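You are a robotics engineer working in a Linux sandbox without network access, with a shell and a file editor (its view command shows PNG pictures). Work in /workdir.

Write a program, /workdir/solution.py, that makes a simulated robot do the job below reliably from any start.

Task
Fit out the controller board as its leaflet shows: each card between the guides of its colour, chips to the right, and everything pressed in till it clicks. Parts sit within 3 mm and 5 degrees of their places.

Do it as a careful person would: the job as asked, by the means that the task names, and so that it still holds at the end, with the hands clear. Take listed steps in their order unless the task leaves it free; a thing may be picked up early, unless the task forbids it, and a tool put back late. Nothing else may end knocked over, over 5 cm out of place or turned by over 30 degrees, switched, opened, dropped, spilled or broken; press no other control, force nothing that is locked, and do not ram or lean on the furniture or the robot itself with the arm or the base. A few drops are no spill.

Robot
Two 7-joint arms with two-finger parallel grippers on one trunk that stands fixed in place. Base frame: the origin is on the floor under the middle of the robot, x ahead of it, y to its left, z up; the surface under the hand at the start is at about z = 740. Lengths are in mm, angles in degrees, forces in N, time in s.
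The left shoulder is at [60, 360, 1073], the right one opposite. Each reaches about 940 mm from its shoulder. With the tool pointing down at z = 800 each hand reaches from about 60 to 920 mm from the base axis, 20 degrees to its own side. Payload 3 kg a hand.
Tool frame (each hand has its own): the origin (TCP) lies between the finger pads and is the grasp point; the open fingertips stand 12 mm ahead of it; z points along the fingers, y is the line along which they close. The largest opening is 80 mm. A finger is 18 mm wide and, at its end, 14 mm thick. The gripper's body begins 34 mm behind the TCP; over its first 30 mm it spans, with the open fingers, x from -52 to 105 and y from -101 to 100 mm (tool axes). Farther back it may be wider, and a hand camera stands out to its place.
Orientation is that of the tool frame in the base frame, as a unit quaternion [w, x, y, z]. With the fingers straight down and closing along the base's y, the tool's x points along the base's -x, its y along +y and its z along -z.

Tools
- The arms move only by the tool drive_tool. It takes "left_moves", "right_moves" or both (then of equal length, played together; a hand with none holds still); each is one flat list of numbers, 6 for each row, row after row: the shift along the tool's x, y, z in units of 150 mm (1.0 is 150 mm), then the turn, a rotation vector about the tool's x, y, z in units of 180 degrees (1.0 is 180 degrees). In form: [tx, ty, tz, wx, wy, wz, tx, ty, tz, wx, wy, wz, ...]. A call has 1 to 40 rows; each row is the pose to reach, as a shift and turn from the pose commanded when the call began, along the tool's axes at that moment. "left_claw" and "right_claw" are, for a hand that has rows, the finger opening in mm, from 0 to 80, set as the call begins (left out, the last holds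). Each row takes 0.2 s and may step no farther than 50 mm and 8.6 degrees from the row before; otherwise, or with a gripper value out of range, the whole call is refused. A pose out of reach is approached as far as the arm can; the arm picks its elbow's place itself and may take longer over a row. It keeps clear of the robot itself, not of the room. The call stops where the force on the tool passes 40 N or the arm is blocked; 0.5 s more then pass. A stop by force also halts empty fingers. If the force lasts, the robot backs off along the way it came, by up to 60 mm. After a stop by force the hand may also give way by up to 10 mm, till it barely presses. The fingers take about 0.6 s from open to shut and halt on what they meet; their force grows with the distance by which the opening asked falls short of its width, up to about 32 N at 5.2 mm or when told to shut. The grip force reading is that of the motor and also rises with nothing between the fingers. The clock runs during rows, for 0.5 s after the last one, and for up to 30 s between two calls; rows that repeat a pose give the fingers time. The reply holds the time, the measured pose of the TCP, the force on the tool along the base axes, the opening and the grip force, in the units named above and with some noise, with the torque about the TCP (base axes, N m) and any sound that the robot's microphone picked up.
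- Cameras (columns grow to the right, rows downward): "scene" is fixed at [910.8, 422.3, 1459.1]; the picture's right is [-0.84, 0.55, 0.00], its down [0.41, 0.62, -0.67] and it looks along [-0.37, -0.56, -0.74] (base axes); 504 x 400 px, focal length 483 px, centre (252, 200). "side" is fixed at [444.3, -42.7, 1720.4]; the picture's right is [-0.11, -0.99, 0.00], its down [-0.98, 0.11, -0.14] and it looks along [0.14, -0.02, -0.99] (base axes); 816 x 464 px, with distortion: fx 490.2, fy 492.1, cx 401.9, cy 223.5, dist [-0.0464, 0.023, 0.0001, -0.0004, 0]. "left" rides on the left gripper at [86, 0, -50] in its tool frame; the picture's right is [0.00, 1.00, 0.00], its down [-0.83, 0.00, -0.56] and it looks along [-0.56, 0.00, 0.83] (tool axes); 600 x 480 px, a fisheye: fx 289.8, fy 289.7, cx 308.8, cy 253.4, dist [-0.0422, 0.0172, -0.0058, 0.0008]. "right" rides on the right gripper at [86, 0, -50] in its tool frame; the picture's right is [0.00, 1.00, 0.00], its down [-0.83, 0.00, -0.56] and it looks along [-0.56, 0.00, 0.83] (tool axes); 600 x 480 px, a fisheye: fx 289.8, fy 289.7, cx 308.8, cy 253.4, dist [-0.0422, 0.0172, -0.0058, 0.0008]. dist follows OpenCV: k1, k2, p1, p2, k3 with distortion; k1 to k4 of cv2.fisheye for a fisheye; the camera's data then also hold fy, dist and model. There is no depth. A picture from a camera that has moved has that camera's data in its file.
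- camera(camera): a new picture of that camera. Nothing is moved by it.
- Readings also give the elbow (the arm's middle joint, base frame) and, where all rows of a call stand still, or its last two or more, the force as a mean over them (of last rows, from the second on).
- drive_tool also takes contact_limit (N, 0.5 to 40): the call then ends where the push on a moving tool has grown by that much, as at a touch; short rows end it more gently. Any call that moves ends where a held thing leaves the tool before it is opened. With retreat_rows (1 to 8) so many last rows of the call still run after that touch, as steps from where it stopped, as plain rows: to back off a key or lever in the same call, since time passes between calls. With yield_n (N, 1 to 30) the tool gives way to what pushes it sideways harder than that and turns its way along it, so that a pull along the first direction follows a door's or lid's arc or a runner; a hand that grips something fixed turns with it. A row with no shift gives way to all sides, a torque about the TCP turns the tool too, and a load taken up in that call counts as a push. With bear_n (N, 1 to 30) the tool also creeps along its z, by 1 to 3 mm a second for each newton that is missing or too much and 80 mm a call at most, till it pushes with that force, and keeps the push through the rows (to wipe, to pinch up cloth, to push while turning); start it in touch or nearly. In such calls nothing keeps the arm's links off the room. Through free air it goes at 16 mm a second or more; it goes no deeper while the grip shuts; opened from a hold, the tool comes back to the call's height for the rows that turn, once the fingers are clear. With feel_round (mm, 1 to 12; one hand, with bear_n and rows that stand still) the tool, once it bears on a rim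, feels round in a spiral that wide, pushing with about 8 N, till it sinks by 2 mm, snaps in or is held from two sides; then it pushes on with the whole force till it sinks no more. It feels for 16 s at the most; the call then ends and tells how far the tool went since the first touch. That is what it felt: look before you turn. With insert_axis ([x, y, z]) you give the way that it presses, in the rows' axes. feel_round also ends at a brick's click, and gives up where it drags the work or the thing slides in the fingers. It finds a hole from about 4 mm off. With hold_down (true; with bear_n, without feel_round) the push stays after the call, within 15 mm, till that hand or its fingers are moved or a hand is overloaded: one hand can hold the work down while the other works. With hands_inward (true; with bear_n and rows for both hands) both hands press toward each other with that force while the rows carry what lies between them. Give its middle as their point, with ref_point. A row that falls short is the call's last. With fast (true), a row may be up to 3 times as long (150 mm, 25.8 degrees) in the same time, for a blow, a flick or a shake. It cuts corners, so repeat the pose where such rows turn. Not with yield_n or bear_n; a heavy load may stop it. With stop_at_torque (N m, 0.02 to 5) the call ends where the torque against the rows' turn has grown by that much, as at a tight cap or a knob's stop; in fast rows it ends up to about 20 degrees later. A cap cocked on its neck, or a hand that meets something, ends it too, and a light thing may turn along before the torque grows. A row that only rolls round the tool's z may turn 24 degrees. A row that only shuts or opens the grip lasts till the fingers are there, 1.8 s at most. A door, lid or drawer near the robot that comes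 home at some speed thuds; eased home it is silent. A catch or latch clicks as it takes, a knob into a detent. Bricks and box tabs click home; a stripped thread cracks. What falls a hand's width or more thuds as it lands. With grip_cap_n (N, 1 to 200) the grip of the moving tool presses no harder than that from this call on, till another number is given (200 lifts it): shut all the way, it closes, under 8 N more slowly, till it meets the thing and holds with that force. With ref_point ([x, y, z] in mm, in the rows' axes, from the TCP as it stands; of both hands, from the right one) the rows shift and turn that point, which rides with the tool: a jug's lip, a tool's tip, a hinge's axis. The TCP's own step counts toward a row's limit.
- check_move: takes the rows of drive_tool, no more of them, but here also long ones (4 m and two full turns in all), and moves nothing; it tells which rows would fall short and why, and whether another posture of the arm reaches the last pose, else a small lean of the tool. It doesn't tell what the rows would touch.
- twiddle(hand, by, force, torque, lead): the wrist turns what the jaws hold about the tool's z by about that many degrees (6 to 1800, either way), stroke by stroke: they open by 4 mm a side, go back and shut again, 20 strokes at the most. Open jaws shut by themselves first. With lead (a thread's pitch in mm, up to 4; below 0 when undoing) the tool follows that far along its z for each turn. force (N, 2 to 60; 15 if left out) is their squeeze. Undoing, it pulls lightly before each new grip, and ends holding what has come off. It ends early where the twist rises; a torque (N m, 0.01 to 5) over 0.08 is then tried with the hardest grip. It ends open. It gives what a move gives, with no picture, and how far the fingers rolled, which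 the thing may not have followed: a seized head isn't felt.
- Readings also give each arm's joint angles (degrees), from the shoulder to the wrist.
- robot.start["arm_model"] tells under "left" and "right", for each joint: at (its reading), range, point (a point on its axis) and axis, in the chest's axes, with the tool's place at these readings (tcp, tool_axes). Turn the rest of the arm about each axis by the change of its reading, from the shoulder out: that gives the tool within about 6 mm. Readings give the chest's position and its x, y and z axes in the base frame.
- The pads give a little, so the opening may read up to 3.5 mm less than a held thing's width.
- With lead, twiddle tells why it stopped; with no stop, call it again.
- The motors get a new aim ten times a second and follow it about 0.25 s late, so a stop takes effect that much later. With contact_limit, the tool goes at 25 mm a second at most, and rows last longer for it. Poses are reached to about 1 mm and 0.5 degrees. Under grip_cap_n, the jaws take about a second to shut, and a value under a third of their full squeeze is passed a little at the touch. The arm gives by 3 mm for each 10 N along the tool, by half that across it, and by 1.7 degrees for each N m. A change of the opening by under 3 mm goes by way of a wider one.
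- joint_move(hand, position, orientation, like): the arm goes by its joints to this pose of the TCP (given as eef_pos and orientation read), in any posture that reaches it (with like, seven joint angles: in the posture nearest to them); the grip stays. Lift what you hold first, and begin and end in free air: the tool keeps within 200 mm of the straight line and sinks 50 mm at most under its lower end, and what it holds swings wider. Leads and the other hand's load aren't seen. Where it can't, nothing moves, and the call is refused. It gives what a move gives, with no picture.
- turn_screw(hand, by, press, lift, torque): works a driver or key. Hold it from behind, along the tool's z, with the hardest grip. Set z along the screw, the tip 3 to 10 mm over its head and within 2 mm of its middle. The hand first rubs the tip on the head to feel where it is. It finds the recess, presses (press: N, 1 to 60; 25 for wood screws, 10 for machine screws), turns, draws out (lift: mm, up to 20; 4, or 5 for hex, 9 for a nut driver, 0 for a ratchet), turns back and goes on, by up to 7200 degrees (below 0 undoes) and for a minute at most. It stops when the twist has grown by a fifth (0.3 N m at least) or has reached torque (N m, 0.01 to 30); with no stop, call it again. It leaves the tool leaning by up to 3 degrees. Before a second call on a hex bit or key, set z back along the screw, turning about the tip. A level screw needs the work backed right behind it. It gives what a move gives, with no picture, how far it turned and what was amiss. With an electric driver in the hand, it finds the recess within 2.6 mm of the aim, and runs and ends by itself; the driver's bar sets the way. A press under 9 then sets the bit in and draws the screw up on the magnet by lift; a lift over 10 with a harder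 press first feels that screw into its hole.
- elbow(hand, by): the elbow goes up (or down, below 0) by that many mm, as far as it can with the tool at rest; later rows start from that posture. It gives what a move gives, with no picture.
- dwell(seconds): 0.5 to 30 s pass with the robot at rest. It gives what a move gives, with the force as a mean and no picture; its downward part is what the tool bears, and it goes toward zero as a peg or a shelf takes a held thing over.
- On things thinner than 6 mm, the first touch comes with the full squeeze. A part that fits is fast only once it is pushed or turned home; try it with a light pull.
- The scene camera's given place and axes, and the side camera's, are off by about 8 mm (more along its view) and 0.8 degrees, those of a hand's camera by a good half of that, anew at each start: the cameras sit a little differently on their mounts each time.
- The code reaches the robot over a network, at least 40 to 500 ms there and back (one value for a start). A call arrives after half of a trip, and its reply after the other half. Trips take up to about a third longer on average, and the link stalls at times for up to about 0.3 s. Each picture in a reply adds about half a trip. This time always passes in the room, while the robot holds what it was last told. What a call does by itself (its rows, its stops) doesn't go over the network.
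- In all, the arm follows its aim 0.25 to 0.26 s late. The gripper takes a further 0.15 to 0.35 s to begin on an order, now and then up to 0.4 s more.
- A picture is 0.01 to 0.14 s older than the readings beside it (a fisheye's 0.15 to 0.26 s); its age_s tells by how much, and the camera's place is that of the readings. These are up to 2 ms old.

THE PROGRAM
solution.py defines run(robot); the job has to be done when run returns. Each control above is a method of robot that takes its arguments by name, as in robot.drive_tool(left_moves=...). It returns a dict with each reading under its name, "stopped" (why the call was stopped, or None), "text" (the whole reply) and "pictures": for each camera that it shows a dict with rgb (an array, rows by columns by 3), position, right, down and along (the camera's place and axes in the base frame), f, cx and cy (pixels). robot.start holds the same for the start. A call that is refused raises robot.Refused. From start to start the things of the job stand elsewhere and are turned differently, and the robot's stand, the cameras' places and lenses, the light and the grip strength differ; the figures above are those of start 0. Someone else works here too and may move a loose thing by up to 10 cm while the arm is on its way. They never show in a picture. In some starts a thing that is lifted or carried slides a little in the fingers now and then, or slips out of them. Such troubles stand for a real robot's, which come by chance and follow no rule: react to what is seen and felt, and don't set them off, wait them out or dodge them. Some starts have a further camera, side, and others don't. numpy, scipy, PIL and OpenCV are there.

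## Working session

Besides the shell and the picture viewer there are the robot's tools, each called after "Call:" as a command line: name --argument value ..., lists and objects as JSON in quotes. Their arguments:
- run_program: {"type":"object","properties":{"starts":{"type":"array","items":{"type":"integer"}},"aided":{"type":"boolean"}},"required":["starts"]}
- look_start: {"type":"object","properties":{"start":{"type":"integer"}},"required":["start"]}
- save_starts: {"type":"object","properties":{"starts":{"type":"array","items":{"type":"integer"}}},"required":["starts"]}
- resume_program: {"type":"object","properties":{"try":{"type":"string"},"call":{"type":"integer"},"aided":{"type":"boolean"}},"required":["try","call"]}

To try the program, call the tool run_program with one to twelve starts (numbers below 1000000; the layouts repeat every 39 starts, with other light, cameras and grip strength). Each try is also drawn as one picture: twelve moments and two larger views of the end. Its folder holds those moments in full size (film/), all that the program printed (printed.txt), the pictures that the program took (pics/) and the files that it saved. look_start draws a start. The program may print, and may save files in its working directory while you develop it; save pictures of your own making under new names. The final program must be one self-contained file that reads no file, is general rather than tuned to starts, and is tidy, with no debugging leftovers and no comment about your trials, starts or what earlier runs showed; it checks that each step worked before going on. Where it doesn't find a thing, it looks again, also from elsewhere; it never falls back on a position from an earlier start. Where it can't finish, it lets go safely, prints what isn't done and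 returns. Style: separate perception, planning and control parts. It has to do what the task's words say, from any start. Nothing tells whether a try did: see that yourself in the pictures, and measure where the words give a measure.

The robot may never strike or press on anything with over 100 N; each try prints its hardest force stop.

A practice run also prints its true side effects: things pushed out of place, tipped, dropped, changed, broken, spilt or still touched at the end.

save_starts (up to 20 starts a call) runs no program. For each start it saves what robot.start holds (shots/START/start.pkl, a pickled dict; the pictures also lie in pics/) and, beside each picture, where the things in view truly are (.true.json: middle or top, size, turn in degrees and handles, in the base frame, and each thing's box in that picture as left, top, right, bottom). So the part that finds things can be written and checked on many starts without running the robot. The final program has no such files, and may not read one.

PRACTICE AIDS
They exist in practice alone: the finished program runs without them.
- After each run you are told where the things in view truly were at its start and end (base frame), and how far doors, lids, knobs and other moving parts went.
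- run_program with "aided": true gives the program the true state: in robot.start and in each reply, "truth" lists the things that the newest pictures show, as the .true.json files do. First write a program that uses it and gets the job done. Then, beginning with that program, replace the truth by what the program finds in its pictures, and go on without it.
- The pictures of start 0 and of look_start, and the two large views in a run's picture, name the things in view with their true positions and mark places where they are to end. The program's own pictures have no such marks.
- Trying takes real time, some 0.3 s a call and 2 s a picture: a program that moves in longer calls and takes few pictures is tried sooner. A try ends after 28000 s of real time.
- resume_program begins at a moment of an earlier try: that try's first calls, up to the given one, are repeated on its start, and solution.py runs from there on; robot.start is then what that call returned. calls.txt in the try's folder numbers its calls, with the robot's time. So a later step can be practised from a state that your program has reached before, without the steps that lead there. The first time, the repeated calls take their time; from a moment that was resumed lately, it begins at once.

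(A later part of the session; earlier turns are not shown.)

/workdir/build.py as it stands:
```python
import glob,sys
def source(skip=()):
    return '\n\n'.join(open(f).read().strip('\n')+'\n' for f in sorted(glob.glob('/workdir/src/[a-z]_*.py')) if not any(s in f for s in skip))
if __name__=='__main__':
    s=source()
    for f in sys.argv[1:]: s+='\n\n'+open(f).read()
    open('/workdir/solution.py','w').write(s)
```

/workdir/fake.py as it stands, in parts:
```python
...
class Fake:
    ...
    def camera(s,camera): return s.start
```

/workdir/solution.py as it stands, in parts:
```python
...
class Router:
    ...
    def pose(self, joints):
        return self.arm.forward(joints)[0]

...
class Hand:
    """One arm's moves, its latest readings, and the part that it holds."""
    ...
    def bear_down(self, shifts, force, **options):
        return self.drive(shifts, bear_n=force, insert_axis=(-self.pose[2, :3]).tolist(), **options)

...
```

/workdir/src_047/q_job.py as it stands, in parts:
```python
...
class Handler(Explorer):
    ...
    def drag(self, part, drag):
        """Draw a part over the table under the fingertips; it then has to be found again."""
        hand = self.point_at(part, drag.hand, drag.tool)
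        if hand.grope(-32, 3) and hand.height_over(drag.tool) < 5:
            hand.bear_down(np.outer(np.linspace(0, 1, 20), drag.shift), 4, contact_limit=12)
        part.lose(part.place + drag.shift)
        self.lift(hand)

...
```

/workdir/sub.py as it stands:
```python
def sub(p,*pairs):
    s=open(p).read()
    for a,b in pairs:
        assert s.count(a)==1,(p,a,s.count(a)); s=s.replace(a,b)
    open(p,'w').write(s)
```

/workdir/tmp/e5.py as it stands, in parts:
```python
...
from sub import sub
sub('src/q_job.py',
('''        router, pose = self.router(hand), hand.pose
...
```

View /workdir/v/a.png

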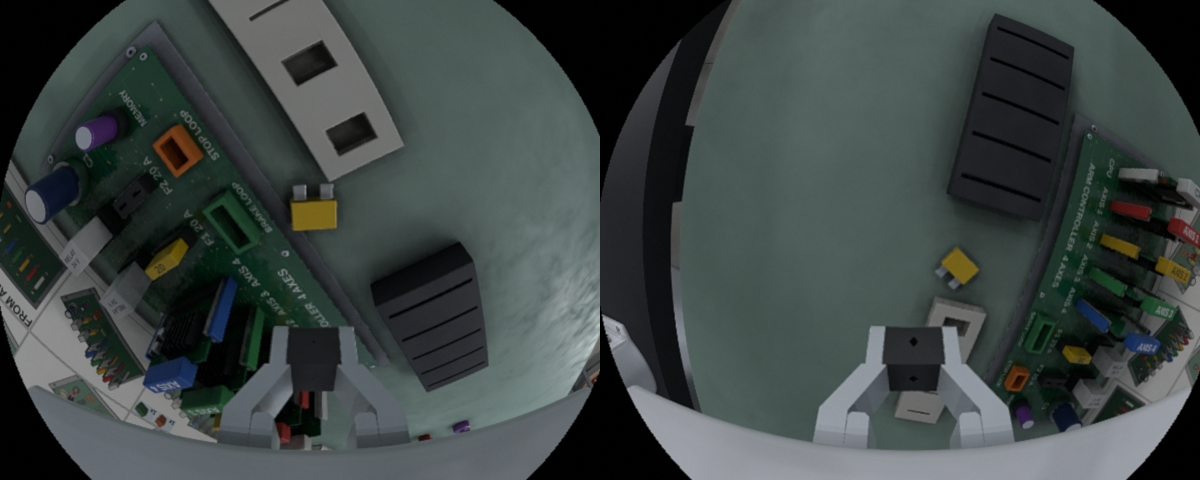

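```bash
cd /workdir && python build.py && cat >> solution.py <<'E'


def run(robot):
    hand = Hand(robot, "right")
    way = np.array([np.cos(np.radians(165)), np.sin(np.radians(165)), 0])
    def show(r):
        t = [x for x in r.get("truth", []) if "fuse" in str(x.get("name", x)) and x["centre"][0] < 680]
        print(np.round(hand.pose[:3, 3], 1), hand.force, hand.opening, r["stopped"], [(x["centre"], x["tilt"]) for x in t])
    show(robot.start)
    for rows in (12, 2, 2, 2, 2):
        r = hand.bear_down(np.outer(np.linspace(0, 1, rows + 1)[(rows < 3):] * rows * 5.2, way), 4, contact_limit=12)
        show(dict(r, truth=robot.camera(camera="right").get("truth", [])))
        if r["stopped"]:
            break
E
```

```text
(no output)
```

Call:
resume_program --try "049_start731" --call 302 --aided true

```text
start 731: the program crashed; ended at 450 s after 0 calls; force stops 0; side effects: ctl fuse is still touched; picture: runs/051_start731/film.png
truly, at the start (base frame, mm): white circuit card middle [571.0, 143.0, 787.0], turned -89.0 degrees; red circuit card middle [572.0, 69.0, 787.0], turned -89.0 degrees; yellow circuit card middle [570.0, 213.0, 787.0], turned -89.0 degrees; green circuit card middle [572.0, 105.0, 787.0], turned -89.0 degrees; blue circuit card middle [571.0, 177.0, 787.0], turned -89.0 degrees; relay middle [575.0, -303.0, 762.0], turned 157.0 degrees; blade fuse middle [415.0, -72.0, 744.0], turned -43.0 degrees; relay middle [453.0, 33.0, 762.0], turned 23.0 degrees; blade fuse middle [618.0, -28.0, 746.0], turned 0.0 degrees; green loop plug middle [751.0, -305.0, 759.0], turned -66.0 degrees; orange loop plug middle [867.0, -292.0, 759.0], turned -140.0 degrees; capacitor middle [432.0, -163.0, 763.0], turned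 -165.0 degrees; memory cell middle [500.0, -39.0, 757.0], turned 90.0 degrees; parts block middle [575.0, -118.0, 747.0], turned -90.0 degrees; card stand middle [571.0, 145.0, 753.0], turned -89.0 degrees; controller leaflet middle [926.0, -30.0, 873.0], turned -89.0 degrees
truly, at the end (base frame, mm): white circuit card middle [738.0, 135.0, 797.0], turned -90.0 degrees; red circuit card middle [738.0, 97.0, 797.0], turned -90.0 degrees; yellow circuit card middle [738.0, 61.0, 797.0], turned -90.0 degrees; green circuit card middle [738.0, 25.0, 797.0], turned -90.0 degrees; blue circuit card middle [738.0, -11.0, 797.0], turned -90.0 degrees; relay middle [763.0, -105.0, 777.0], turned 90.0 degrees; blade fuse middle [714.0, -58.0, 770.0], turned 90.0 degrees; relay middle [763.0, -58.0, 777.0], turned -90.0 degrees; blade fuse middle [619.0, -28.0, 746.0], turned 5.0 degrees; green loop plug middle [751.0, -305.0, 759.0], turned -66.0 degrees; orange loop plug middle [867.0, -292.0, 759.0], turned -140.0 degrees; capacitor middle [760.0, -153.0, 776.0], turned 99.0 degrees; memory cell middle [695.0, -153.0, 770.0], turned 39.0 degrees; parts block middle [575.0, -119.0, 747.0], turned -90.0 degrees; card stand middle [571.0, 145.0, 753.0], turned -89.0 degrees; controller leaflet middle [926.0, -30.0, 873.0], turned -89.0 degrees
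Traceback (most recent call last):
  File "solution.py", line 2247, in run
    hand = Hand(robot, "right")
  File "solution.py", line 1654, in __init__
    self.mount = inverse(self.pose) @ View(robot.start["pictures"][name], name).stated
                                           ~~~~~~~~~~~~~~~~~~~~~~~^^^^^^
KeyError: 'right'
```

```bash
cd /workdir && cp tmp/solution_047.py solution.py && ls runs/051_start731/pics
```

```text
ls: cannot access 'runs/051_start731/pics': No such file or directory
```

```bash
cd /workdir && python build.py && cat >> solution.py <<'E'


def run(robot):
    robot.start["pictures"] = robot.camera(camera="right")["pictures"]
    hand = Hand(robot, "right")
    way = np.array([np.cos(np.radians(165)), np.sin(np.radians(165)), 0])
    def show(r):
        t = [x for x in r.get("truth", []) if "fuse" in str(x.get("name", x)) and x["centre"][0] < 680]
        print(np.round(hand.pose[:3, 3], 1), hand.force, hand.opening, r["stopped"], [(x["centre"], x["tilt"]) for x in t])
    show(robot.start)
    for rows in (8, 3, 2, 2, 2, 2):
        r = hand.bear_down(np.outer(np.linspace(0, 1, rows + 1)[int(rows < 4):] * rows * 5.2, way), 4, contact_limit=12)
        show(dict(r, truth=robot.camera(camera="right").get("truth", [])))
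        if r["stopped"]:
            break
E
```

```text
(no output)
```

Call:
resume_program --try "049_start731" --call 302 --aided true

```text
start 731: the program ran to its end; ended at 459 s after 13 calls; force stops 0; side effects: ctl fuse is still touched; picture: runs/052_start731/film.png
truly, at the start (base frame, mm): white circuit card middle [571.0, 143.0, 787.0], turned -89.0 degrees; red circuit card middle [572.0, 69.0, 787.0], turned -89.0 degrees; yellow circuit card middle [570.0, 213.0, 787.0], turned -89.0 degrees; green circuit card middle [572.0, 105.0, 787.0], turned -89.0 degrees; blue circuit card middle [571.0, 177.0, 787.0], turned -89.0 degrees; relay middle [575.0, -303.0, 762.0], turned 157.0 degrees; blade fuse middle [415.0, -72.0, 744.0], turned -43.0 degrees; relay middle [453.0, 33.0, 762.0], turned 23.0 degrees; blade fuse middle [618.0, -28.0, 746.0], turned 0.0 degrees; green loop plug middle [751.0, -305.0, 759.0], turned -66.0 degrees; orange loop plug middle [867.0, -292.0, 759.0], turned -140.0 degrees; capacitor middle [432.0, -163.0, 763.0], turned -165.0 degrees; memory cell middle [500.0, -39.0, 757.0], turned 90.0 degrees; parts block middle [575.0, -118.0, 747.0], turned -90.0 degrees; card stand middle [571.0, 145.0, 753.0], turned -89.0 degrees; controller leaflet middle [926.0, -30.0, 873.0], turned -89.0 degrees
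truly, at the end (base frame, mm): white circuit card middle [738.0, 135.0, 797.0], turned -90.0 degrees; red circuit card middle [738.0, 97.0, 797.0], turned -90.0 degrees; yellow circuit card middle [738.0, 61.0, 797.0], turned -90.0 degrees; green circuit card middle [738.0, 25.0, 797.0], turned -90.0 degrees; blue circuit card middle [738.0, -11.0, 797.0], turned -90.0 degrees; relay middle [763.0, -105.0, 777.0], turned 90.0 degrees; blade fuse middle [714.0, -58.0, 770.0], turned 90.0 degrees; relay middle [763.0, -58.0, 777.0], turned -90.0 degrees; blade fuse middle [539.0, -7.0, 744.0], turned 23.0 degrees; green loop plug middle [751.0, -305.0, 759.0], turned -66.0 degrees; orange loop plug middle [867.0, -292.0, 759.0], turned -140.0 degrees; capacitor middle [760.0, -153.0, 776.0], turned 99.0 degrees; memory cell middle [695.0, -153.0, 770.0], turned 39.0 degrees; parts block middle [575.0, -120.0, 747.0], turned -90.0 degrees; card stand middle [571.0, 145.0, 753.0], turned -89.0 degrees; force sensor middle [585.0, 525.0, 752.0], turned -90.0 degrees
[619.7 -27.1 764.1] [-0.1 -0.8  0.2] 0.2 stopped in row 8 (right hand): the force on the tool changed by as much as was asked; the commanded pose now lies on the row's line, as far along as the tool got [([619.0, -28.0, 746.0], 87)]
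[579.6 -16.  761.2] [-0.4  0.1  2.7] 0.2 None [([588.0, -20.0, 744.0], 90)]
[564.5 -12.1 761.1] [ 1.1 -0.1  4.5] 0.2 None [([574.0, -16.0, 744.0], 90)]
[555.2 -10.1 761.3] [ 1.1 -0.5  3.5] 0.2 None [([564.0, -14.0, 744.0], 90)]
[544.6  -7.  761. ] [ 0.1 -1.2  4.8] 0.2 None [([555.0, -11.0, 744.0], 90)]
[534.4  -4.6 761.2] [ 0.5 -0.8  2.3] 0.2 None [([545.0, -9.0, 744.0], 90)]
[524.5  -2.3 761.2] [ 1.6 -0.6  2.5] 0.2 None [([539.0, -7.0, 744.0], 90)]
```

```bash
cd /workdir && cp tmp/solution_047.py solution.py && ls runs/052_start731/pics
```

```text
343_right.json
343_right.png
345_right.json
345_right.png
347_right.json
347_right.png
349_right.json
349_right.png
351_right.json
351_right.png
353_right.json
353_right.png
355_right.json
355_right.png
```

```bash
cd /workdir && cat > tmp/drag_test.py <<'E'


def run(robot):
    robot.start["pictures"] = robot.camera(camera="right")["pictures"]
    hand = Hand(robot, "right")
    way = np.array([np.cos(np.radians(165)), np.sin(np.radians(165)), 0])
    r = hand.bear_down(np.outer(np.linspace(0, 1, ROWS) * 100, way), 4, contact_limit=12)
    print(np.round(hand.pose[:3, 3], 1), hand.force, hand.opening, r["stopped"])
E
python build.py tmp/drag_test.py && echo "ROWS = 20" >> solution.py
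```

```text
(no output)
```

Call:
resume_program --try "049_start731" --call 302

```text
start 731: the program ran to its end; ended at 455 s after 2 calls; force stops 1, the hardest at 40 N; side effects: none; picture: runs/053_start731/film.png
truly, at the start (base frame, mm): white circuit card middle [571.0, 143.0, 787.0], turned -89.0 degrees; red circuit card middle [572.0, 69.0, 787.0], turned -89.0 degrees; yellow circuit card middle [570.0, 213.0, 787.0], turned -89.0 degrees; green circuit card middle [572.0, 105.0, 787.0], turned -89.0 degrees; blue circuit card middle [571.0, 177.0, 787.0], turned -89.0 degrees; relay middle [575.0, -303.0, 762.0], turned 157.0 degrees; blade fuse middle [415.0, -72.0, 744.0], turned -43.0 degrees; relay middle [453.0, 33.0, 762.0], turned 23.0 degrees; blade fuse middle [618.0, -28.0, 746.0], turned 0.0 degrees; green loop plug middle [751.0, -305.0, 759.0], turned -66.0 degrees; orange loop plug middle [867.0, -292.0, 759.0], turned -140.0 degrees; capacitor middle [432.0, -163.0, 763.0], turned -165.0 degrees; memory cell middle [500.0, -39.0, 757.0], turned 90.0 degrees; parts block middle [575.0, -118.0, 747.0], turned -90.0 degrees; card stand middle [571.0, 145.0, 753.0], turned -89.0 degrees; controller leaflet middle [926.0, -30.0, 873.0], turned -89.0 degrees
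truly, at the end (base frame, mm): white circuit card middle [738.0, 135.0, 797.0], turned -90.0 degrees; red circuit card middle [738.0, 97.0, 797.0], turned -90.0 degrees; yellow circuit card middle [738.0, 61.0, 797.0], turned -90.0 degrees; green circuit card middle [738.0, 25.0, 797.0], turned -90.0 degrees; blue circuit card middle [738.0, -11.0, 797.0], turned -90.0 degrees; relay middle [763.0, -105.0, 777.0], turned 90.0 degrees; blade fuse middle [714.0, -58.0, 770.0], turned 90.0 degrees; relay middle [763.0, -58.0, 777.0], turned -90.0 degrees; blade fuse middle [556.0, -9.0, 744.0], turned -32.0 degrees; green loop plug middle [751.0, -305.0, 759.0], turned -66.0 degrees; orange loop plug middle [867.0, -292.0, 759.0], turned -140.0 degrees; capacitor middle [760.0, -153.0, 776.0], turned 99.0 degrees; memory cell middle [695.0, -153.0, 770.0], turned 39.0 degrees; parts block middle [575.0, -120.0, 747.0], turned -90.0 degrees; card stand middle [571.0, 145.0, 753.0], turned -89.0 degrees; force sensor middle [585.0, 525.0, 752.0], turned -90.0 degrees
[529.6  -3.8 761.2] [-2.2 -1.5  4.1] 0.7 stopped in row 20 (right hand): the force on the tool passed its limit at 40 N (the readings are from after the stop); the commanded pose is now the measured one
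```

```bash
cd /workdir && python build.py tmp/drag_test.py && echo "ROWS = 40" >> solution.py
```

```text
(no output)
```

Call:
resume_program --try "049_start731" --call 302

```text
start 731: the program ran to its end; ended at 459 s after 2 calls; force stops 0; side effects: ctl fuse is still touched; picture: runs/054_start731/film.png
truly, at the start (base frame, mm): white circuit card middle [571.0, 143.0, 787.0], turned -89.0 degrees; red circuit card middle [572.0, 69.0, 787.0], turned -89.0 degrees; yellow circuit card middle [570.0, 213.0, 787.0], turned -89.0 degrees; green circuit card middle [572.0, 105.0, 787.0], turned -89.0 degrees; blue circuit card middle [571.0, 177.0, 787.0], turned -89.0 degrees; relay middle [575.0, -303.0, 762.0], turned 157.0 degrees; blade fuse middle [415.0, -72.0, 744.0], turned -43.0 degrees; relay middle [453.0, 33.0, 762.0], turned 23.0 degrees; blade fuse middle [618.0, -28.0, 746.0], turned 0.0 degrees; green loop plug middle [751.0, -305.0, 759.0], turned -66.0 degrees; orange loop plug middle [867.0, -292.0, 759.0], turned -140.0 degrees; capacitor middle [432.0, -163.0, 763.0], turned -165.0 degrees; memory cell middle [500.0, -39.0, 757.0], turned 90.0 degrees; parts block middle [575.0, -118.0, 747.0], turned -90.0 degrees; card stand middle [571.0, 145.0, 753.0], turned -89.0 degrees; controller leaflet middle [926.0, -30.0, 873.0], turned -89.0 degrees
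truly, at the end (base frame, mm): white circuit card middle [738.0, 135.0, 797.0], turned -90.0 degrees; red circuit card middle [738.0, 97.0, 797.0], turned -90.0 degrees; yellow circuit card middle [738.0, 61.0, 797.0], turned -90.0 degrees; green circuit card middle [738.0, 25.0, 797.0], turned -90.0 degrees; blue circuit card middle [738.0, -11.0, 797.0], turned -90.0 degrees; relay middle [763.0, -105.0, 777.0], turned 90.0 degrees; blade fuse middle [714.0, -58.0, 770.0], turned 90.0 degrees; relay middle [763.0, -58.0, 777.0], turned -90.0 degrees; blade fuse middle [528.0, -5.0, 744.0], turned 33.0 degrees; green loop plug middle [751.0, -305.0, 759.0], turned -66.0 degrees; orange loop plug middle [867.0, -292.0, 759.0], turned -140.0 degrees; capacitor middle [760.0, -153.0, 776.0], turned 99.0 degrees; memory cell middle [695.0, -153.0, 770.0], turned 39.0 degrees; parts block middle [575.0, -120.0, 747.0], turned -90.0 degrees; card stand middle [571.0, 145.0, 753.0], turned -89.0 degrees; force sensor middle [585.0, 525.0, 752.0], turned -90.0 degrees
[523.9  -1.7 761.2] [-0.2 -0.1  3. ] 0.2 None
```

```bash
cd /workdir && cp tmp/solution_047.py solution.py
```

```text
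(no output)
```

```bash
cd /workdir && python - <<'E'
from sub import sub
sub('src/q_job.py',
("np.outer(np.linspace(0, 1, 20), drag.shift)","np.outer(np.linspace(0, 1, 40), drag.shift)"),
('"""Draw a part over the table under the fingertips; it then has to be found again."""','"""Draw a part slowly over the table under the fingertips; it then has to be found again."""'))
E
python build.py && diff solution.py tmp/solution_047.py; awk 'length>120' solution.py | wc -l; cp solution.py tmp/solution_055.py; rm -rf src_055; cp -r src src_055
```

```text
2026c2026
<         """Draw a part slowly over the table under the fingertips; it then has to be found again."""
---
>         """Draw a part over the table under the fingertips; it then has to be found again."""
2029c2029
<             hand.bear_down(np.outer(np.linspace(0, 1, 40), drag.shift), 4, contact_limit=12)
---
>             hand.bear_down(np.outer(np.linspace(0, 1, 20), drag.shift), 4, contact_limit=12)
0
```

Call:
run_program --starts '[738,739,740,752,753,754,758,763,768,769,770,776]'

```text
start 738: the program ran to its end; ended at 749 s after 495 calls; force stops 0; side effects: none; picture: runs/055_start738/film.png
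truly, at the start (base frame, mm): white circuit card middle [625.0, 113.0, 787.0], turned -90.0 degrees; red circuit card middle [625.0, 40.0, 787.0], turned -90.0 degrees; yellow circuit card middle [625.0, 184.0, 787.0], turned -90.0 degrees; green circuit card middle [625.0, 76.0, 787.0], turned -90.0 degrees; blue circuit card middle [625.0, 148.0, 787.0], turned -90.0 degrees; relay middle [541.0, -19.0, 762.0], turned 40.0 degrees; blade fuse middle [732.0, -258.0, 744.0], turned 166.0 degrees; relay middle [877.0, -240.0, 762.0], turned -11.0 degrees; blade fuse middle [643.0, -288.0, 744.0], turned 79.0 degrees; green loop plug middle [799.0, -259.0, 759.0], turned 66.0 degrees; orange loop plug middle [543.0, -249.0, 759.0], turned 35.0 degrees; capacitor middle [538.0, -170.0, 763.0], turned 14.0 degrees; memory cell middle [650.0, -372.0, 757.0], turned -161.0 degrees; card stand middle [625.0, 115.0, 753.0], turned -90.0 degrees; parts block middle [625.0, -118.0, 747.0], turned -90.0 degrees; controller leaflet middle [995.0, 16.0, 873.0], turned -90.0 degrees
truly, at the end (base frame, mm): white circuit card middle [788.0, 135.0, 797.0], turned -90.0 degrees; red circuit card middle [788.0, 97.0, 797.0], turned -90.0 degrees; yellow circuit card middle [788.0, 61.0, 797.0], turned -90.0 degrees; green circuit card middle [788.0, 25.0, 797.0], turned -90.0 degrees; blue circuit card middle [788.0, -11.0, 797.0], turned -90.0 degrees; relay middle [813.0, -58.0, 777.0], turned -90.0 degrees; blade fuse middle [764.0, -105.0, 771.0], turned 90.0 degrees; relay middle [813.0, -105.0, 778.0], turned 90.0 degrees; blade fuse middle [764.0, -58.0, 771.0], turned 90.0 degrees; green loop plug middle [715.0, -50.0, 774.0], turned 90.0 degrees; orange loop plug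 middle [715.0, -108.0, 774.0], turned -90.0 degrees; capacitor middle [810.0, -152.0, 776.0], turned 178.0 degrees; memory cell middle [745.0, -153.0, 770.0], turned 81.0 degrees; force sensor middle [635.0, 525.0, 752.0], turned -90.0 degrees; stop button middle [715.0, 520.0, 752.0], turned -90.0 degrees
Trying again, as the right arm did not get there (stopped (right hand): the held thing left the tool; the commanded pose is now the measured one).
All parts have clicked home.

start 739: the program ran to its end; ended at 682 s after 448 calls; force stops 0; side effects: none; picture: runs/055_start739/film.png
truly, at the start (base frame, mm): white circuit card middle [558.0, 110.0, 787.0], turned -78.0 degrees; red circuit card middle [574.0, 38.0, 787.0], turned -78.0 degrees; yellow circuit card middle [544.0, 179.0, 787.0], turned -78.0 degrees; green circuit card middle [566.0, 73.0, 787.0], turned -78.0 degrees; blue circuit card middle [551.0, 143.0, 787.0], turned -78.0 degrees; relay middle [625.0, 240.0, 762.0], turned -8.0 degrees; blade fuse middle [523.0, -23.0, 744.0], turned -30.0 degrees; relay middle [472.0, -205.0, 762.0], turned 162.0 degrees; blade fuse middle [686.0, -361.0, 744.0], turned 107.0 degrees; green loop plug middle [588.0, -261.0, 759.0], turned -73.0 degrees; orange loop plug middle [434.0, -42.0, 759.0], turned -45.0 degrees; capacitor middle [762.0, -341.0, 763.0], turned -162.0 degrees; memory cell middle [685.0, -293.0, 757.0], turned -46.0 degrees; parts block middle [575.0, -119.0, 747.0], turned -90.0 degrees; card stand middle [558.0, 112.0, 753.0], turned -78.0 degrees
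truly, at the end (base frame, mm): white circuit card middle [738.0, 134.0, 797.0], turned -90.0 degrees; red circuit card middle [738.0, 97.0, 797.0], turned -90.0 degrees; yellow circuit card middle [738.0, 61.0, 797.0], turned -90.0 degrees; green circuit card middle [738.0, 25.0, 797.0], turned -90.0 degrees; blue circuit card middle [738.0, -11.0, 797.0], turned -90.0 degrees; relay middle [763.0, -105.0, 778.0], turned 90.0 degrees; blade fuse middle [714.0, -105.0, 771.0], turned 90.0 degrees; relay middle [763.0, -58.0, 777.0], turned 90.0 degrees; blade fuse middle [714.0, -58.0, 770.0], turned -90.0 degrees; green loop plug middle [665.0, -50.0, 774.0], turned 90.0 degrees; orange loop plug middle [665.0, -108.0, 775.0], turned -90.0 degrees; capacitor middle [760.0, -154.0, 776.0], turned -47.0 degrees; memory cell middle [695.0, -153.0, 770.0], turned 15.0 degrees; force sensor middle [585.0, 525.0, 752.0], turned -90.0 degrees; stop button middle [665.0, 520.0, 752.0], turned -90.0 degrees; parts block middle [575.0, -119.0, 747.0], turned -90.0 degrees
All parts have clicked home.

start 740: the program ran to its end; ended at 877 s after 561 calls; force stops 0; side effects: none; picture: runs/055_start740/film.png
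truly, at the start (base frame, mm): white circuit card middle [635.0, 108.0, 787.0], turned -89.0 degrees; red circuit card middle [636.0, 34.0, 787.0], turned -89.0 degrees; yellow circuit card middle [635.0, 178.0, 787.0], turned -89.0 degrees; green circuit card middle [636.0, 70.0, 787.0], turned -89.0 degrees; blue circuit card middle [635.0, 142.0, 787.0], turned -89.0 degrees; relay middle [561.0, -98.0, 762.0], turned -25.0 degrees; blade fuse middle [866.0, -321.0, 744.0], turned -70.0 degrees; relay middle [653.0, -312.0, 762.0], turned 161.0 degrees; blade fuse middle [593.0, -30.0, 744.0], turned 131.0 degrees; green loop plug middle [825.0, -251.0, 759.0], turned -89.0 degrees; orange loop plug middle [797.0, -334.0, 759.0], turned -163.0 degrees; capacitor middle [587.0, -166.0, 763.0], turned 174.0 degrees; memory cell middle [609.0, -109.0, 757.0], turned -32.0 degrees; card stand middle [635.0, 110.0, 753.0], turned -89.0 degrees; parts block middle [675.0, -118.0, 747.0], turned -90.0 degrees
truly, at the end (base frame, mm): white circuit card middle [838.0, 135.0, 797.0], turned -90.0 degrees; red circuit card middle [838.0, 97.0, 797.0], turned -90.0 degrees; yellow circuit card middle [838.0, 61.0, 797.0], turned -90.0 degrees; green circuit card middle [838.0, 25.0, 797.0], turned -90.0 degrees; blue circuit card middle [838.0, -11.0, 797.0], turned -90.0 degrees; relay middle [863.0, -105.0, 777.0], turned 90.0 degrees; blade fuse middle [814.0, -105.0, 770.0], turned 90.0 degrees; relay middle [863.0, -58.0, 777.0], turned 90.0 degrees; blade fuse middle [814.0, -58.0, 771.0], turned 90.0 degrees; green loop plug middle [765.0, -50.0, 775.0], turned -90.0 degrees; orange loop plug middle [765.0, -107.0, 774.0], turned 90.0 degrees; capacitor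 middle [860.0, -153.0, 776.0], turned 52.0 degrees; memory cell middle [795.0, -153.0, 770.0], turned 154.0 degrees; force sensor middle [685.0, 525.0, 752.0], turned -90.0 degrees
Trying again, as the right arm did not get there (stopped (right hand): the held thing left the tool; the commanded pose is now the measured one).
All parts have clicked home.

start 752: the program ran to its end; ended at 719 s after 477 calls; force stops 0; side effects: none; picture: runs/055_start752/film.png
truly, at the start (base frame, mm): white circuit card middle [556.0, 146.0, 787.0], turned -89.0 degrees; red circuit card middle [557.0, 73.0, 787.0], turned -89.0 degrees; yellow circuit card middle [554.0, 217.0, 787.0], turned -89.0 degrees; green circuit card middle [556.0, 109.0, 787.0], turned -89.0 degrees; blue circuit card middle [555.0, 181.0, 787.0], turned -89.0 degrees; relay middle [517.0, -71.0, 762.0], turned -149.0 degrees; blade fuse middle [589.0, -247.0, 744.0], turned 101.0 degrees; relay middle [718.0, 270.0, 762.0], turned 177.0 degrees; blade fuse middle [625.0, 3.0, 747.0], turned 0.0 degrees; green loop plug middle [480.0, -138.0, 759.0], turned 174.0 degrees; orange loop plug middle [544.0, 15.0, 759.0], turned 85.0 degrees; capacitor middle [648.0, -270.0, 763.0], turned 40.0 degrees; memory cell middle [490.0, -247.0, 757.0], turned -7.0 degrees; card stand middle [556.0, 148.0, 753.0], turned -89.0 degrees; parts block middle [575.0, -118.0, 747.0], turned -90.0 degrees; force sensor middle [585.0, 525.0, 752.0], turned -90.0 degrees
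truly, at the end (base frame, mm): white circuit card middle [738.0, 135.0, 797.0], turned -90.0 degrees; red circuit card middle [738.0, 97.0, 797.0], turned -90.0 degrees; yellow circuit card middle [738.0, 61.0, 797.0], turned -90.0 degrees; green circuit card middle [738.0, 25.0, 797.0], turned -91.0 degrees; blue circuit card middle [738.0, -11.0, 797.0], turned -90.0 degrees; relay middle [763.0, -58.0, 777.0], turned 90.0 degrees; blade fuse middle [714.0, -58.0, 770.0], turned -90.0 degrees; relay middle [763.0, -105.0, 777.0], turned 90.0 degrees; blade fuse middle [714.0, -105.0, 770.0], turned 90.0 degrees; green loop plug middle [665.0, -50.0, 774.0], turned 90.0 degrees; orange loop plug middle [665.0, -108.0, 774.0], turned 90.0 degrees; capacitor middle [760.0, -153.0, 776.0], turned -38.0 degrees; memory cell middle [695.0, -153.0, 770.0], turned -143.0 degrees; force sensor middle [585.0, 525.0, 752.0], turned -90.0 degrees; stop button middle [665.0, 520.0, 752.0], turned -90.0 degrees; parts block middle [575.0, -119.0, 747.0], turned -90.0 degrees
Trying again, as the fingers did not close on the fuse as expected.
All parts have clicked home.

start 753: the program ran to its end; ended at 657 s after 451 calls; force stops 0; side effects: none; picture: runs/055_start753/film.png
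truly, at the start (base frame, mm): white circuit card middle [528.0, 132.0, 787.0], turned -97.0 degrees; red circuit card middle [519.0, 59.0, 787.0], turned -97.0 degrees; yellow circuit card middle [536.0, 202.0, 787.0], turned -97.0 degrees; green circuit card middle [523.0, 95.0, 787.0], turned -97.0 degrees; blue circuit card middle [532.0, 166.0, 787.0], turned -97.0 degrees; relay middle [460.0, 10.0, 762.0], turned -103.0 degrees; blade fuse middle [688.0, -190.0, 749.0], turned 90.0 degrees; relay middle [446.0, -225.0, 762.0], turned -59.0 degrees; blade fuse middle [636.0, -22.0, 750.0], turned 8.0 degrees; green loop plug middle [718.0, -308.0, 759.0], turned 9.0 degrees; orange loop plug middle [595.0, -230.0, 759.0], turned -129.0 degrees; capacitor middle [764.0, -372.0, 763.0], turned 68.0 degrees; memory cell middle [571.0, -270.0, 757.0], turned 94.0 degrees; card stand middle [528.0, 134.0, 753.0], turned -97.0 degrees; parts block middle [575.0, -119.0, 747.0], turned -90.0 degrees; controller leaflet middle [932.0, -26.0, 873.0], turned -93.0 degrees
truly, at the end (base frame, mm): white circuit card middle [738.0, 134.0, 797.0], turned -90.0 degrees; red circuit card middle [738.0, 97.0, 797.0], turned -90.0 degrees; yellow circuit card middle [738.0, 61.0, 797.0], turned -90.0 degrees; green circuit card middle [738.0, 25.0, 797.0], turned -90.0 degrees; blue circuit card middle [738.0, -11.0, 797.0], turned -90.0 degrees; relay middle [763.0, -58.0, 777.0], turned 90.0 degrees; blade fuse middle [714.0, -58.0, 771.0], turned 90.0 degrees; relay middle [763.0, -105.0, 777.0], turned 90.0 degrees; blade fuse middle [714.0, -105.0, 771.0], turned 90.0 degrees; green loop plug middle [665.0, -50.0, 774.0], turned -90.0 degrees; orange loop plug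 middle [665.0, -108.0, 774.0], turned -90.0 degrees; capacitor middle [760.0, -153.0, 776.0], turned 137.0 degrees; memory cell middle [695.0, -153.0, 770.0], turned -35.0 degrees; force sensor middle [585.0, 525.0, 752.0], turned -90.0 degrees; stop button middle [665.0, 520.0, 752.0], turned -90.0 degrees; parts block middle [575.0, -119.0, 747.0], turned -90.0 degrees
All parts have clicked home.

start 754: the program ran to its end; ended at 841 s after 478 calls; force stops 0; side effects: none; picture: runs/055_start754/film.png
truly, at the start (base frame, mm): white circuit card middle [625.0, 13.0, 787.0], turned -90.0 degrees; red circuit card middle [625.0, -60.0, 787.0], turned -90.0 degrees; yellow circuit card middle [625.0, 84.0, 787.0], turned -90.0 degrees; green circuit card middle [625.0, -24.0, 787.0], turned -90.0 degrees; blue circuit card middle [625.0, 48.0, 787.0], turned -90.0 degrees; relay middle [476.0, -233.0, 762.0], turned 56.0 degrees; blade fuse middle [837.0, -355.0, 744.0], turned 61.0 degrees; relay middle [511.0, -89.0, 762.0], turned -152.0 degrees; blade fuse middle [664.0, -117.0, 744.0], turned -127.0 degrees; green loop plug middle [532.0, -176.0, 759.0], turned -152.0 degrees; orange loop plug middle [595.0, -352.0, 759.0], turned -172.0 degrees; capacitor middle [729.0, -404.0, 763.0], turned -72.0 degrees; memory cell middle [547.0, -437.0, 757.0], turned -32.0 degrees; parts block middle [625.0, -218.0, 747.0], turned -90.0 degrees; card stand middle [625.0, 15.0, 753.0], turned -90.0 degrees
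truly, at the end (base frame, mm): white circuit card middle [788.0, 35.0, 797.0], turned -90.0 degrees; red circuit card middle [788.0, -3.0, 797.0], turned -90.0 degrees; yellow circuit card middle [788.0, -39.0, 797.0], turned -90.0 degrees; green circuit card middle [788.0, -75.0, 797.0], turned -90.0 degrees; blue circuit card middle [788.0, -111.0, 797.0], turned -90.0 degrees; relay middle [813.0, -205.0, 777.0], turned -90.0 degrees; blade fuse middle [764.0, -158.0, 770.0], turned -90.0 degrees; relay middle [813.0, -158.0, 777.0], turned 90.0 degrees; blade fuse middle [764.0, -205.0, 770.0], turned -90.0 degrees; green loop plug middle [715.0, -150.0, 774.0], turned 90.0 degrees; orange loop plug middle [715.0, -208.0, 775.0], turned 89.0 degrees; capacitor middle [810.0, -253.0, 776.0], turned 152.0 degrees; memory cell middle [745.0, -253.0, 770.0], turned -148.0 degrees; force sensor middle [635.0, 425.0, 752.0], turned -90.0 degrees; parts block middle [625.0, -219.0, 747.0], turned -90.0 degrees; stop button middle [715.0, 420.0, 752.0], turned -90.0 degrees
Trying again, as the fingers met something beside the fuse.
All parts have clicked home.

start 758: the program ran to its end; ended at 939 s after 526 calls; force stops 0; side effects: none; picture: runs/055_start758/film.png
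truly, at the start (base frame, mm): white circuit card middle [636.0, 88.0, 787.0], turned -90.0 degrees; red circuit card middle [636.0, 14.0, 787.0], turned -90.0 degrees; yellow circuit card middle [636.0, 158.0, 787.0], turned -90.0 degrees; green circuit card middle [636.0, 50.0, 787.0], turned -90.0 degrees; blue circuit card middle [636.0, 122.0, 787.0], turned -90.0 degrees; relay middle [576.0, 230.0, 762.0], turned -36.0 degrees; blade fuse middle [536.0, -66.0, 744.0], turned -107.0 degrees; relay middle [768.0, -269.0, 762.0], turned 97.0 degrees; blade fuse middle [595.0, -63.0, 744.0], turned 52.0 degrees; green loop plug middle [710.0, -387.0, 759.0], turned -164.0 degrees; orange loop plug middle [827.0, -307.0, 759.0], turned -16.0 degrees; capacitor middle [485.0, -252.0, 763.0], turned -51.0 degrees; memory cell middle [681.0, -298.0, 757.0], turned -155.0 degrees; card stand middle [636.0, 89.0, 753.0], turned -90.0 degrees; parts block middle [675.0, -118.0, 747.0], turned -90.0 degrees
truly, at the end (base frame, mm): white circuit card middle [838.0, 135.0, 797.0], turned -90.0 degrees; red circuit card middle [838.0, 97.0, 797.0], turned -90.0 degrees; yellow circuit card middle [838.0, 61.0, 797.0], turned -90.0 degrees; green circuit card middle [838.0, 25.0, 797.0], turned -90.0 degrees; blue circuit card middle [838.0, -11.0, 797.0], turned -90.0 degrees; relay middle [863.0, -105.0, 777.0], turned 90.0 degrees; blade fuse middle [814.0, -58.0, 771.0], turned 90.0 degrees; relay middle [863.0, -58.0, 777.0], turned 90.0 degrees; blade fuse middle [814.0, -105.0, 770.0], turned 90.0 degrees; green loop plug middle [765.0, -50.0, 775.0], turned 90.0 degrees; orange loop plug middle [765.0, -108.0, 774.0], turned -89.0 degrees; capacitor middle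 [860.0, -153.0, 777.0], turned -127.0 degrees; memory cell middle [795.0, -153.0, 770.0], turned -173.0 degrees; force sensor middle [685.0, 525.0, 752.0], turned -90.0 degrees
Trying again, as the fingers did not close on the fuse as expected.
All parts have clicked home.

start 763: the program ran to its end; ended at 887 s after 548 calls; force stops 0; side effects: none; picture: runs/055_start763/film.png
truly, at the start (base frame, mm): white circuit card middle [675.0, 123.0, 787.0], turned -88.0 degrees; red circuit card middle [678.0, 50.0, 787.0], turned -88.0 degrees; yellow circuit card middle [673.0, 194.0, 787.0], turned -88.0 degrees; green circuit card middle [677.0, 86.0, 787.0], turned -88.0 degrees; blue circuit card middle [674.0, 158.0, 787.0], turned -88.0 degrees; relay middle [702.0, -392.0, 762.0], turned 40.0 degrees; blade fuse middle [694.0, -272.0, 744.0], turned -25.0 degrees; relay middle [549.0, 60.0, 762.0], turned -139.0 degrees; blade fuse middle [721.0, -141.0, 746.0], turned 180.0 degrees; green loop plug middle [744.0, -214.0, 759.0], turned 158.0 degrees; orange loop plug middle [907.0, -245.0, 759.0], turned 11.0 degrees; capacitor middle [808.0, -348.0, 763.0], turned 94.0 degrees; memory cell middle [698.0, -6.0, 757.0], turned -56.0 degrees; card stand middle [675.0, 125.0, 753.0], turned -88.0 degrees; parts block middle [675.0, -119.0, 747.0], turned -90.0 degrees
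truly, at the end (base frame, mm): white circuit card middle [838.0, 134.0, 797.0], turned -90.0 degrees; red circuit card middle [838.0, 97.0, 797.0], turned -90.0 degrees; yellow circuit card middle [838.0, 61.0, 797.0], turned -90.0 degrees; green circuit card middle [838.0, 25.0, 797.0], turned -90.0 degrees; blue circuit card middle [838.0, -11.0, 797.0], turned -90.0 degrees; relay middle [863.0, -105.0, 777.0], turned -90.0 degrees; blade fuse middle [814.0, -58.0, 770.0], turned 90.0 degrees; relay middle [863.0, -58.0, 777.0], turned -90.0 degrees; blade fuse middle [814.0, -105.0, 771.0], turned -90.0 degrees; green loop plug middle [765.0, -50.0, 774.0], turned -90.0 degrees; orange loop plug middle [765.0, -108.0, 774.0], turned -90.0 degrees; capacitor middle [860.0, -153.0, 776.0], turned 100.0 degrees; memory cell middle [795.0, -153.0, 770.0], turned 167.0 degrees; force sensor middle [685.0, 525.0, 752.0], turned -90.0 degrees
All parts have clicked home.

start 768: the program ran to its end; ended at 909 s after 494 calls; force stops 0; side effects: none; picture: runs/055_start768/film.png
truly, at the start (base frame, mm): white circuit card middle [605.0, 90.0, 787.0], turned -90.0 degrees; red circuit card middle [605.0, 16.0, 787.0], turned -90.0 degrees; yellow circuit card middle [606.0, 160.0, 787.0], turned -90.0 degrees; green circuit card middle [605.0, 52.0, 787.0], turned -90.0 degrees; blue circuit card middle [606.0, 124.0, 787.0], turned -90.0 degrees; relay middle [578.0, -201.0, 762.0], turned 77.0 degrees; blade fuse middle [704.0, -244.0, 744.0], turned 87.0 degrees; relay middle [699.0, 32.0, 762.0], turned 86.0 degrees; blade fuse middle [843.0, -255.0, 744.0], turned -73.0 degrees; green loop plug middle [772.0, -225.0, 759.0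], turned 61.0 degrees; orange loop plug middle [860.0, -318.0, 759.0], turned 153.0 degrees; capacitor middle [938.0, -310.0, 763.0], turned 17.0 degrees; memory cell middle [598.0, -50.0, 757.0], turned -24.0 degrees; card stand middle [605.0, 92.0, 753.0], turned -90.0 degrees; parts block middle [675.0, -118.0, 747.0], turned -90.0 degrees
truly, at the end (base frame, mm): white circuit card middle [838.0, 135.0, 797.0], turned -90.0 degrees; red circuit card middle [838.0, 97.0, 797.0], turned -90.0 degrees; yellow circuit card middle [838.0, 61.0, 797.0], turned -90.0 degrees; green circuit card middle [838.0, 25.0, 797.0], turned -90.0 degrees; blue circuit card middle [838.0, -11.0, 797.0], turned -90.0 degrees; relay middle [863.0, -58.0, 777.0], turned -90.0 degrees; blade fuse middle [814.0, -58.0, 770.0], turned 90.0 degrees; relay middle [863.0, -105.0, 777.0], turned -90.0 degrees; blade fuse middle [814.0, -105.0, 771.0], turned 90.0 degrees; green loop plug middle [765.0, -50.0, 774.0], turned 90.0 degrees; orange loop plug middle [765.0, -108.0, 774.0], turned 91.0 degrees; capacitor middle [860.0, -153.0, 776.0], turned 91.0 degrees; memory cell middle [795.0, -153.0, 770.0], turned -85.0 degrees; force sensor middle [685.0, 525.0, 752.0], turned -90.0 degrees
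All parts have clicked home.

start 769: the program ran to its end; ended at 805 s after 504 calls; force stops 0; side effects: none; picture: runs/055_start769/film.png
truly, at the start (base frame, mm): white circuit card middle [656.0, 45.0, 787.0], turned -90.0 degrees; red circuit card middle [657.0, -29.0, 787.0], turned -90.0 degrees; yellow circuit card middle [656.0, 115.0, 787.0], turned -90.0 degrees; green circuit card middle [657.0, 7.0, 787.0], turned -90.0 degrees; blue circuit card middle [656.0, 79.0, 787.0], turned -90.0 degrees; relay middle [694.0, -323.0, 762.0], turned 45.0 degrees; blade fuse middle [565.0, 99.0, 744.0], turned 7.0 degrees; relay middle [525.0, -176.0, 762.0], turned -82.0 degrees; blade fuse middle [718.0, -149.0, 746.0], turned 0.0 degrees; green loop plug middle [822.0, -283.0, 759.0], turned -6.0 degrees; orange loop plug middle [500.0, -282.0, 759.0], turned 117.0 degrees; capacitor middle [785.0, -335.0, 763.0], turned 121.0 degrees; memory cell middle [859.0, -318.0, 757.0], turned -172.0 degrees; card stand middle [656.0, 46.0, 753.0], turned -90.0 degrees; parts block middle [675.0, -169.0, 747.0], turned -90.0 degrees; force sensor middle [685.0, 475.0, 752.0], turned -90.0 degrees
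truly, at the end (base frame, mm): white circuit card middle [838.0, 84.0, 797.0], turned -90.0 degrees; red circuit card middle [838.0, 47.0, 797.0], turned -90.0 degrees; yellow circuit card middle [838.0, 11.0, 797.0], turned -90.0 degrees; green circuit card middle [838.0, -25.0, 797.0], turned -90.0 degrees; blue circuit card middle [838.0, -61.0, 797.0], turned -90.0 degrees; relay middle [863.0, -155.0, 777.0], turned -90.0 degrees; blade fuse middle [814.0, -108.0, 770.0], turned -90.0 degrees; relay middle [863.0, -108.0, 777.0], turned 90.0 degrees; blade fuse middle [814.0, -155.0, 770.0], turned -90.0 degrees; green loop plug middle [765.0, -100.0, 774.0], turned -90.0 degrees; orange loop plug middle [765.0, -158.0, 774.0], turned -90.0 degrees; capacitor middle [860.0, -203.0, 776.0], turned 26.0 degrees; memory cell middle [795.0, -203.0, 770.0], turned -168.0 degrees; force sensor middle [685.0, 475.0, 752.0], turned -90.0 degrees
All parts have clicked home.

start 770: the program ran to its end; ended at 889 s after 517 calls; force stops 0; side effects: none; picture: runs/055_start770/film.png
truly, at the start (base frame, mm): white circuit card middle [571.0, 143.0, 787.0], turned -89.0 degrees; red circuit card middle [572.0, 69.0, 787.0], turned -89.0 degrees; yellow circuit card middle [570.0, 213.0, 787.0], turned -89.0 degrees; green circuit card middle [572.0, 105.0, 787.0], turned -89.0 degrees; blue circuit card middle [571.0, 177.0, 787.0], turned -89.0 degrees; relay middle [575.0, -303.0, 762.0], turned 157.0 degrees; blade fuse middle [415.0, -73.0, 744.0], turned -43.0 degrees; relay middle [453.0, 33.0, 762.0], turned 23.0 degrees; blade fuse middle [618.0, -28.0, 746.0], turned 0.0 degrees; green loop plug middle [751.0, -306.0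, 759.0], turned -66.0 degrees; orange loop plug middle [867.0, -292.0, 759.0], turned -140.0 degrees; capacitor middle [432.0, -163.0, 763.0], turned -165.0 degrees; memory cell middle [500.0, -40.0, 757.0], turned 90.0 degrees; card stand middle [571.0, 145.0, 753.0], turned -89.0 degrees; parts block middle [575.0, -119.0, 747.0], turned -90.0 degrees; stop button middle [665.0, 520.0, 752.0], turned -90.0 degrees
truly, at the end (base frame, mm): white circuit card middle [738.0, 134.0, 797.0], turned -90.0 degrees; red circuit card middle [738.0, 97.0, 797.0], turned -90.0 degrees; yellow circuit card middle [738.0, 61.0, 797.0], turned -90.0 degrees; green circuit card middle [738.0, 25.0, 797.0], turned -90.0 degrees; blue circuit card middle [738.0, -11.0, 797.0], turned -90.0 degrees; relay middle [763.0, -58.0, 777.0], turned 90.0 degrees; blade fuse middle [714.0, -58.0, 770.0], turned -90.0 degrees; relay middle [763.0, -105.0, 777.0], turned -90.0 degrees; blade fuse middle [714.0, -105.0, 771.0], turned 90.0 degrees; green loop plug middle [665.0, -50.0, 774.0], turned -90.0 degrees; orange loop plug middle [665.0, -108.0, 774.0], turned -90.0 degrees; capacitor middle [760.0, -153.0, 776.0], turned 26.0 degrees; memory cell middle [695.0, -153.0, 770.0], turned 19.0 degrees; force sensor middle [585.0, 525.0, 752.0], turned -90.0 degrees; stop button middle [665.0, 520.0, 752.0], turned -90.0 degrees; parts block middle [574.0, -119.0, 747.0], turned -89.0 degrees
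Trying again, as the green card has left the fingers.
Trying again, as the fingers did not close on the capacitor as expected.
All parts have clicked home.

start 776: the program ran to its end; ended at 784 s after 497 calls; force stops 0; side effects: none; picture: runs/055_start776/film.png
truly, at the start (base frame, mm): white circuit card middle [628.0, 133.0, 787.0], turned -74.0 degrees; red circuit card middle [648.0, 62.0, 787.0], turned -74.0 degrees; yellow circuit card middle [608.0, 201.0, 787.0], turned -74.0 degrees; green circuit card middle [638.0, 97.0, 787.0], turned -74.0 degrees; blue circuit card middle [618.0, 166.0, 787.0], turned -74.0 degrees; relay middle [560.0, -182.0, 762.0], turned 166.0 degrees; blade fuse middle [616.0, -238.0, 744.0], turned 134.0 degrees; relay middle [530.0, -60.0, 762.0], turned -74.0 degrees; blade fuse middle [848.0, -238.0, 744.0], turned -31.0 degrees; green loop plug middle [587.0, -19.0, 759.0], turned -167.0 degrees; orange loop plug middle [848.0, -308.0, 759.0], turned -47.0 degrees; capacitor middle [922.0, -319.0, 763.0], turned -150.0 degrees; memory cell middle [639.0, -342.0, 757.0], turned 142.0 degrees; card stand middle [627.0, 135.0, 753.0], turned -74.0 degrees; parts block middle [675.0, -118.0, 747.0], turned -90.0 degrees
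truly, at the end (base frame, mm): white circuit card middle [838.0, 135.0, 797.0], turned -90.0 degrees; red circuit card middle [838.0, 97.0, 797.0], turned -90.0 degrees; yellow circuit card middle [838.0, 61.0, 797.0], turned -90.0 degrees; green circuit card middle [838.0, 25.0, 797.0], turned -90.0 degrees; blue circuit card middle [838.0, -11.0, 797.0], turned -90.0 degrees; relay middle [863.0, -58.0, 777.0], turned -90.0 degrees; blade fuse middle [814.0, -58.0, 771.0], turned 90.0 degrees; relay middle [863.0, -105.0, 777.0], turned 90.0 degrees; blade fuse middle [814.0, -105.0, 770.0], turned 90.0 degrees; green loop plug middle [765.0, -50.0, 775.0], turned 90.0 degrees; orange loop plug middle [765.0, -108.0, 775.0], turned -90.0 degrees; capacitor middle [860.0, -153.0, 776.0], turned -89.0 degrees; memory cell middle [795.0, -153.0, 770.0], turned 0.0 degrees; force sensor middle [685.0, 525.0, 752.0], turned -90.0 degrees
Trying again, as the fingers did not close on the fuse as expected.
All parts have clicked home.
```

```bash
cd /workdir && cmp solution.py tmp/solution_055.py && cmp solution.py runs/055_start776/solution.py && echo "final file is the one tested"; grep -n -E "open\(|pickle|truth|import " solution.py; grep -n "print(" solution.py; tail -12 solution.py
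```

```text
final file is the one tested
6:import itertools
7:import re
8:from dataclasses import dataclass
9:from functools import cached_property, lru_cache
11:import cv2
12:import numpy as np
13:from scipy.ndimage import gaussian_filter
14:from scipy.spatial import ConvexHull
15:from scipy.spatial.transform import Rotation
2200:                print(f"Trying again, as {setback}.")
2232:                print(f"While withdrawing, {setback}.")
2240:        print(f"Giving up, as {setback}.")
2243:    print(f"Not done: {', '.join(left)}." if left else "All parts have clicked home.")
                print(f"While withdrawing, {setback}.")


def run(robot):
    job = Job(robot)
    try:
        job.work()
    except Setback as setback:
        print(f"Giving up, as {setback}.")
    job.withdraw()
    left = [STEPS[step][0] for step in job.undone()]
    print(f"Not done: {', '.join(left)}." if left else "All parts have clicked home.")
```

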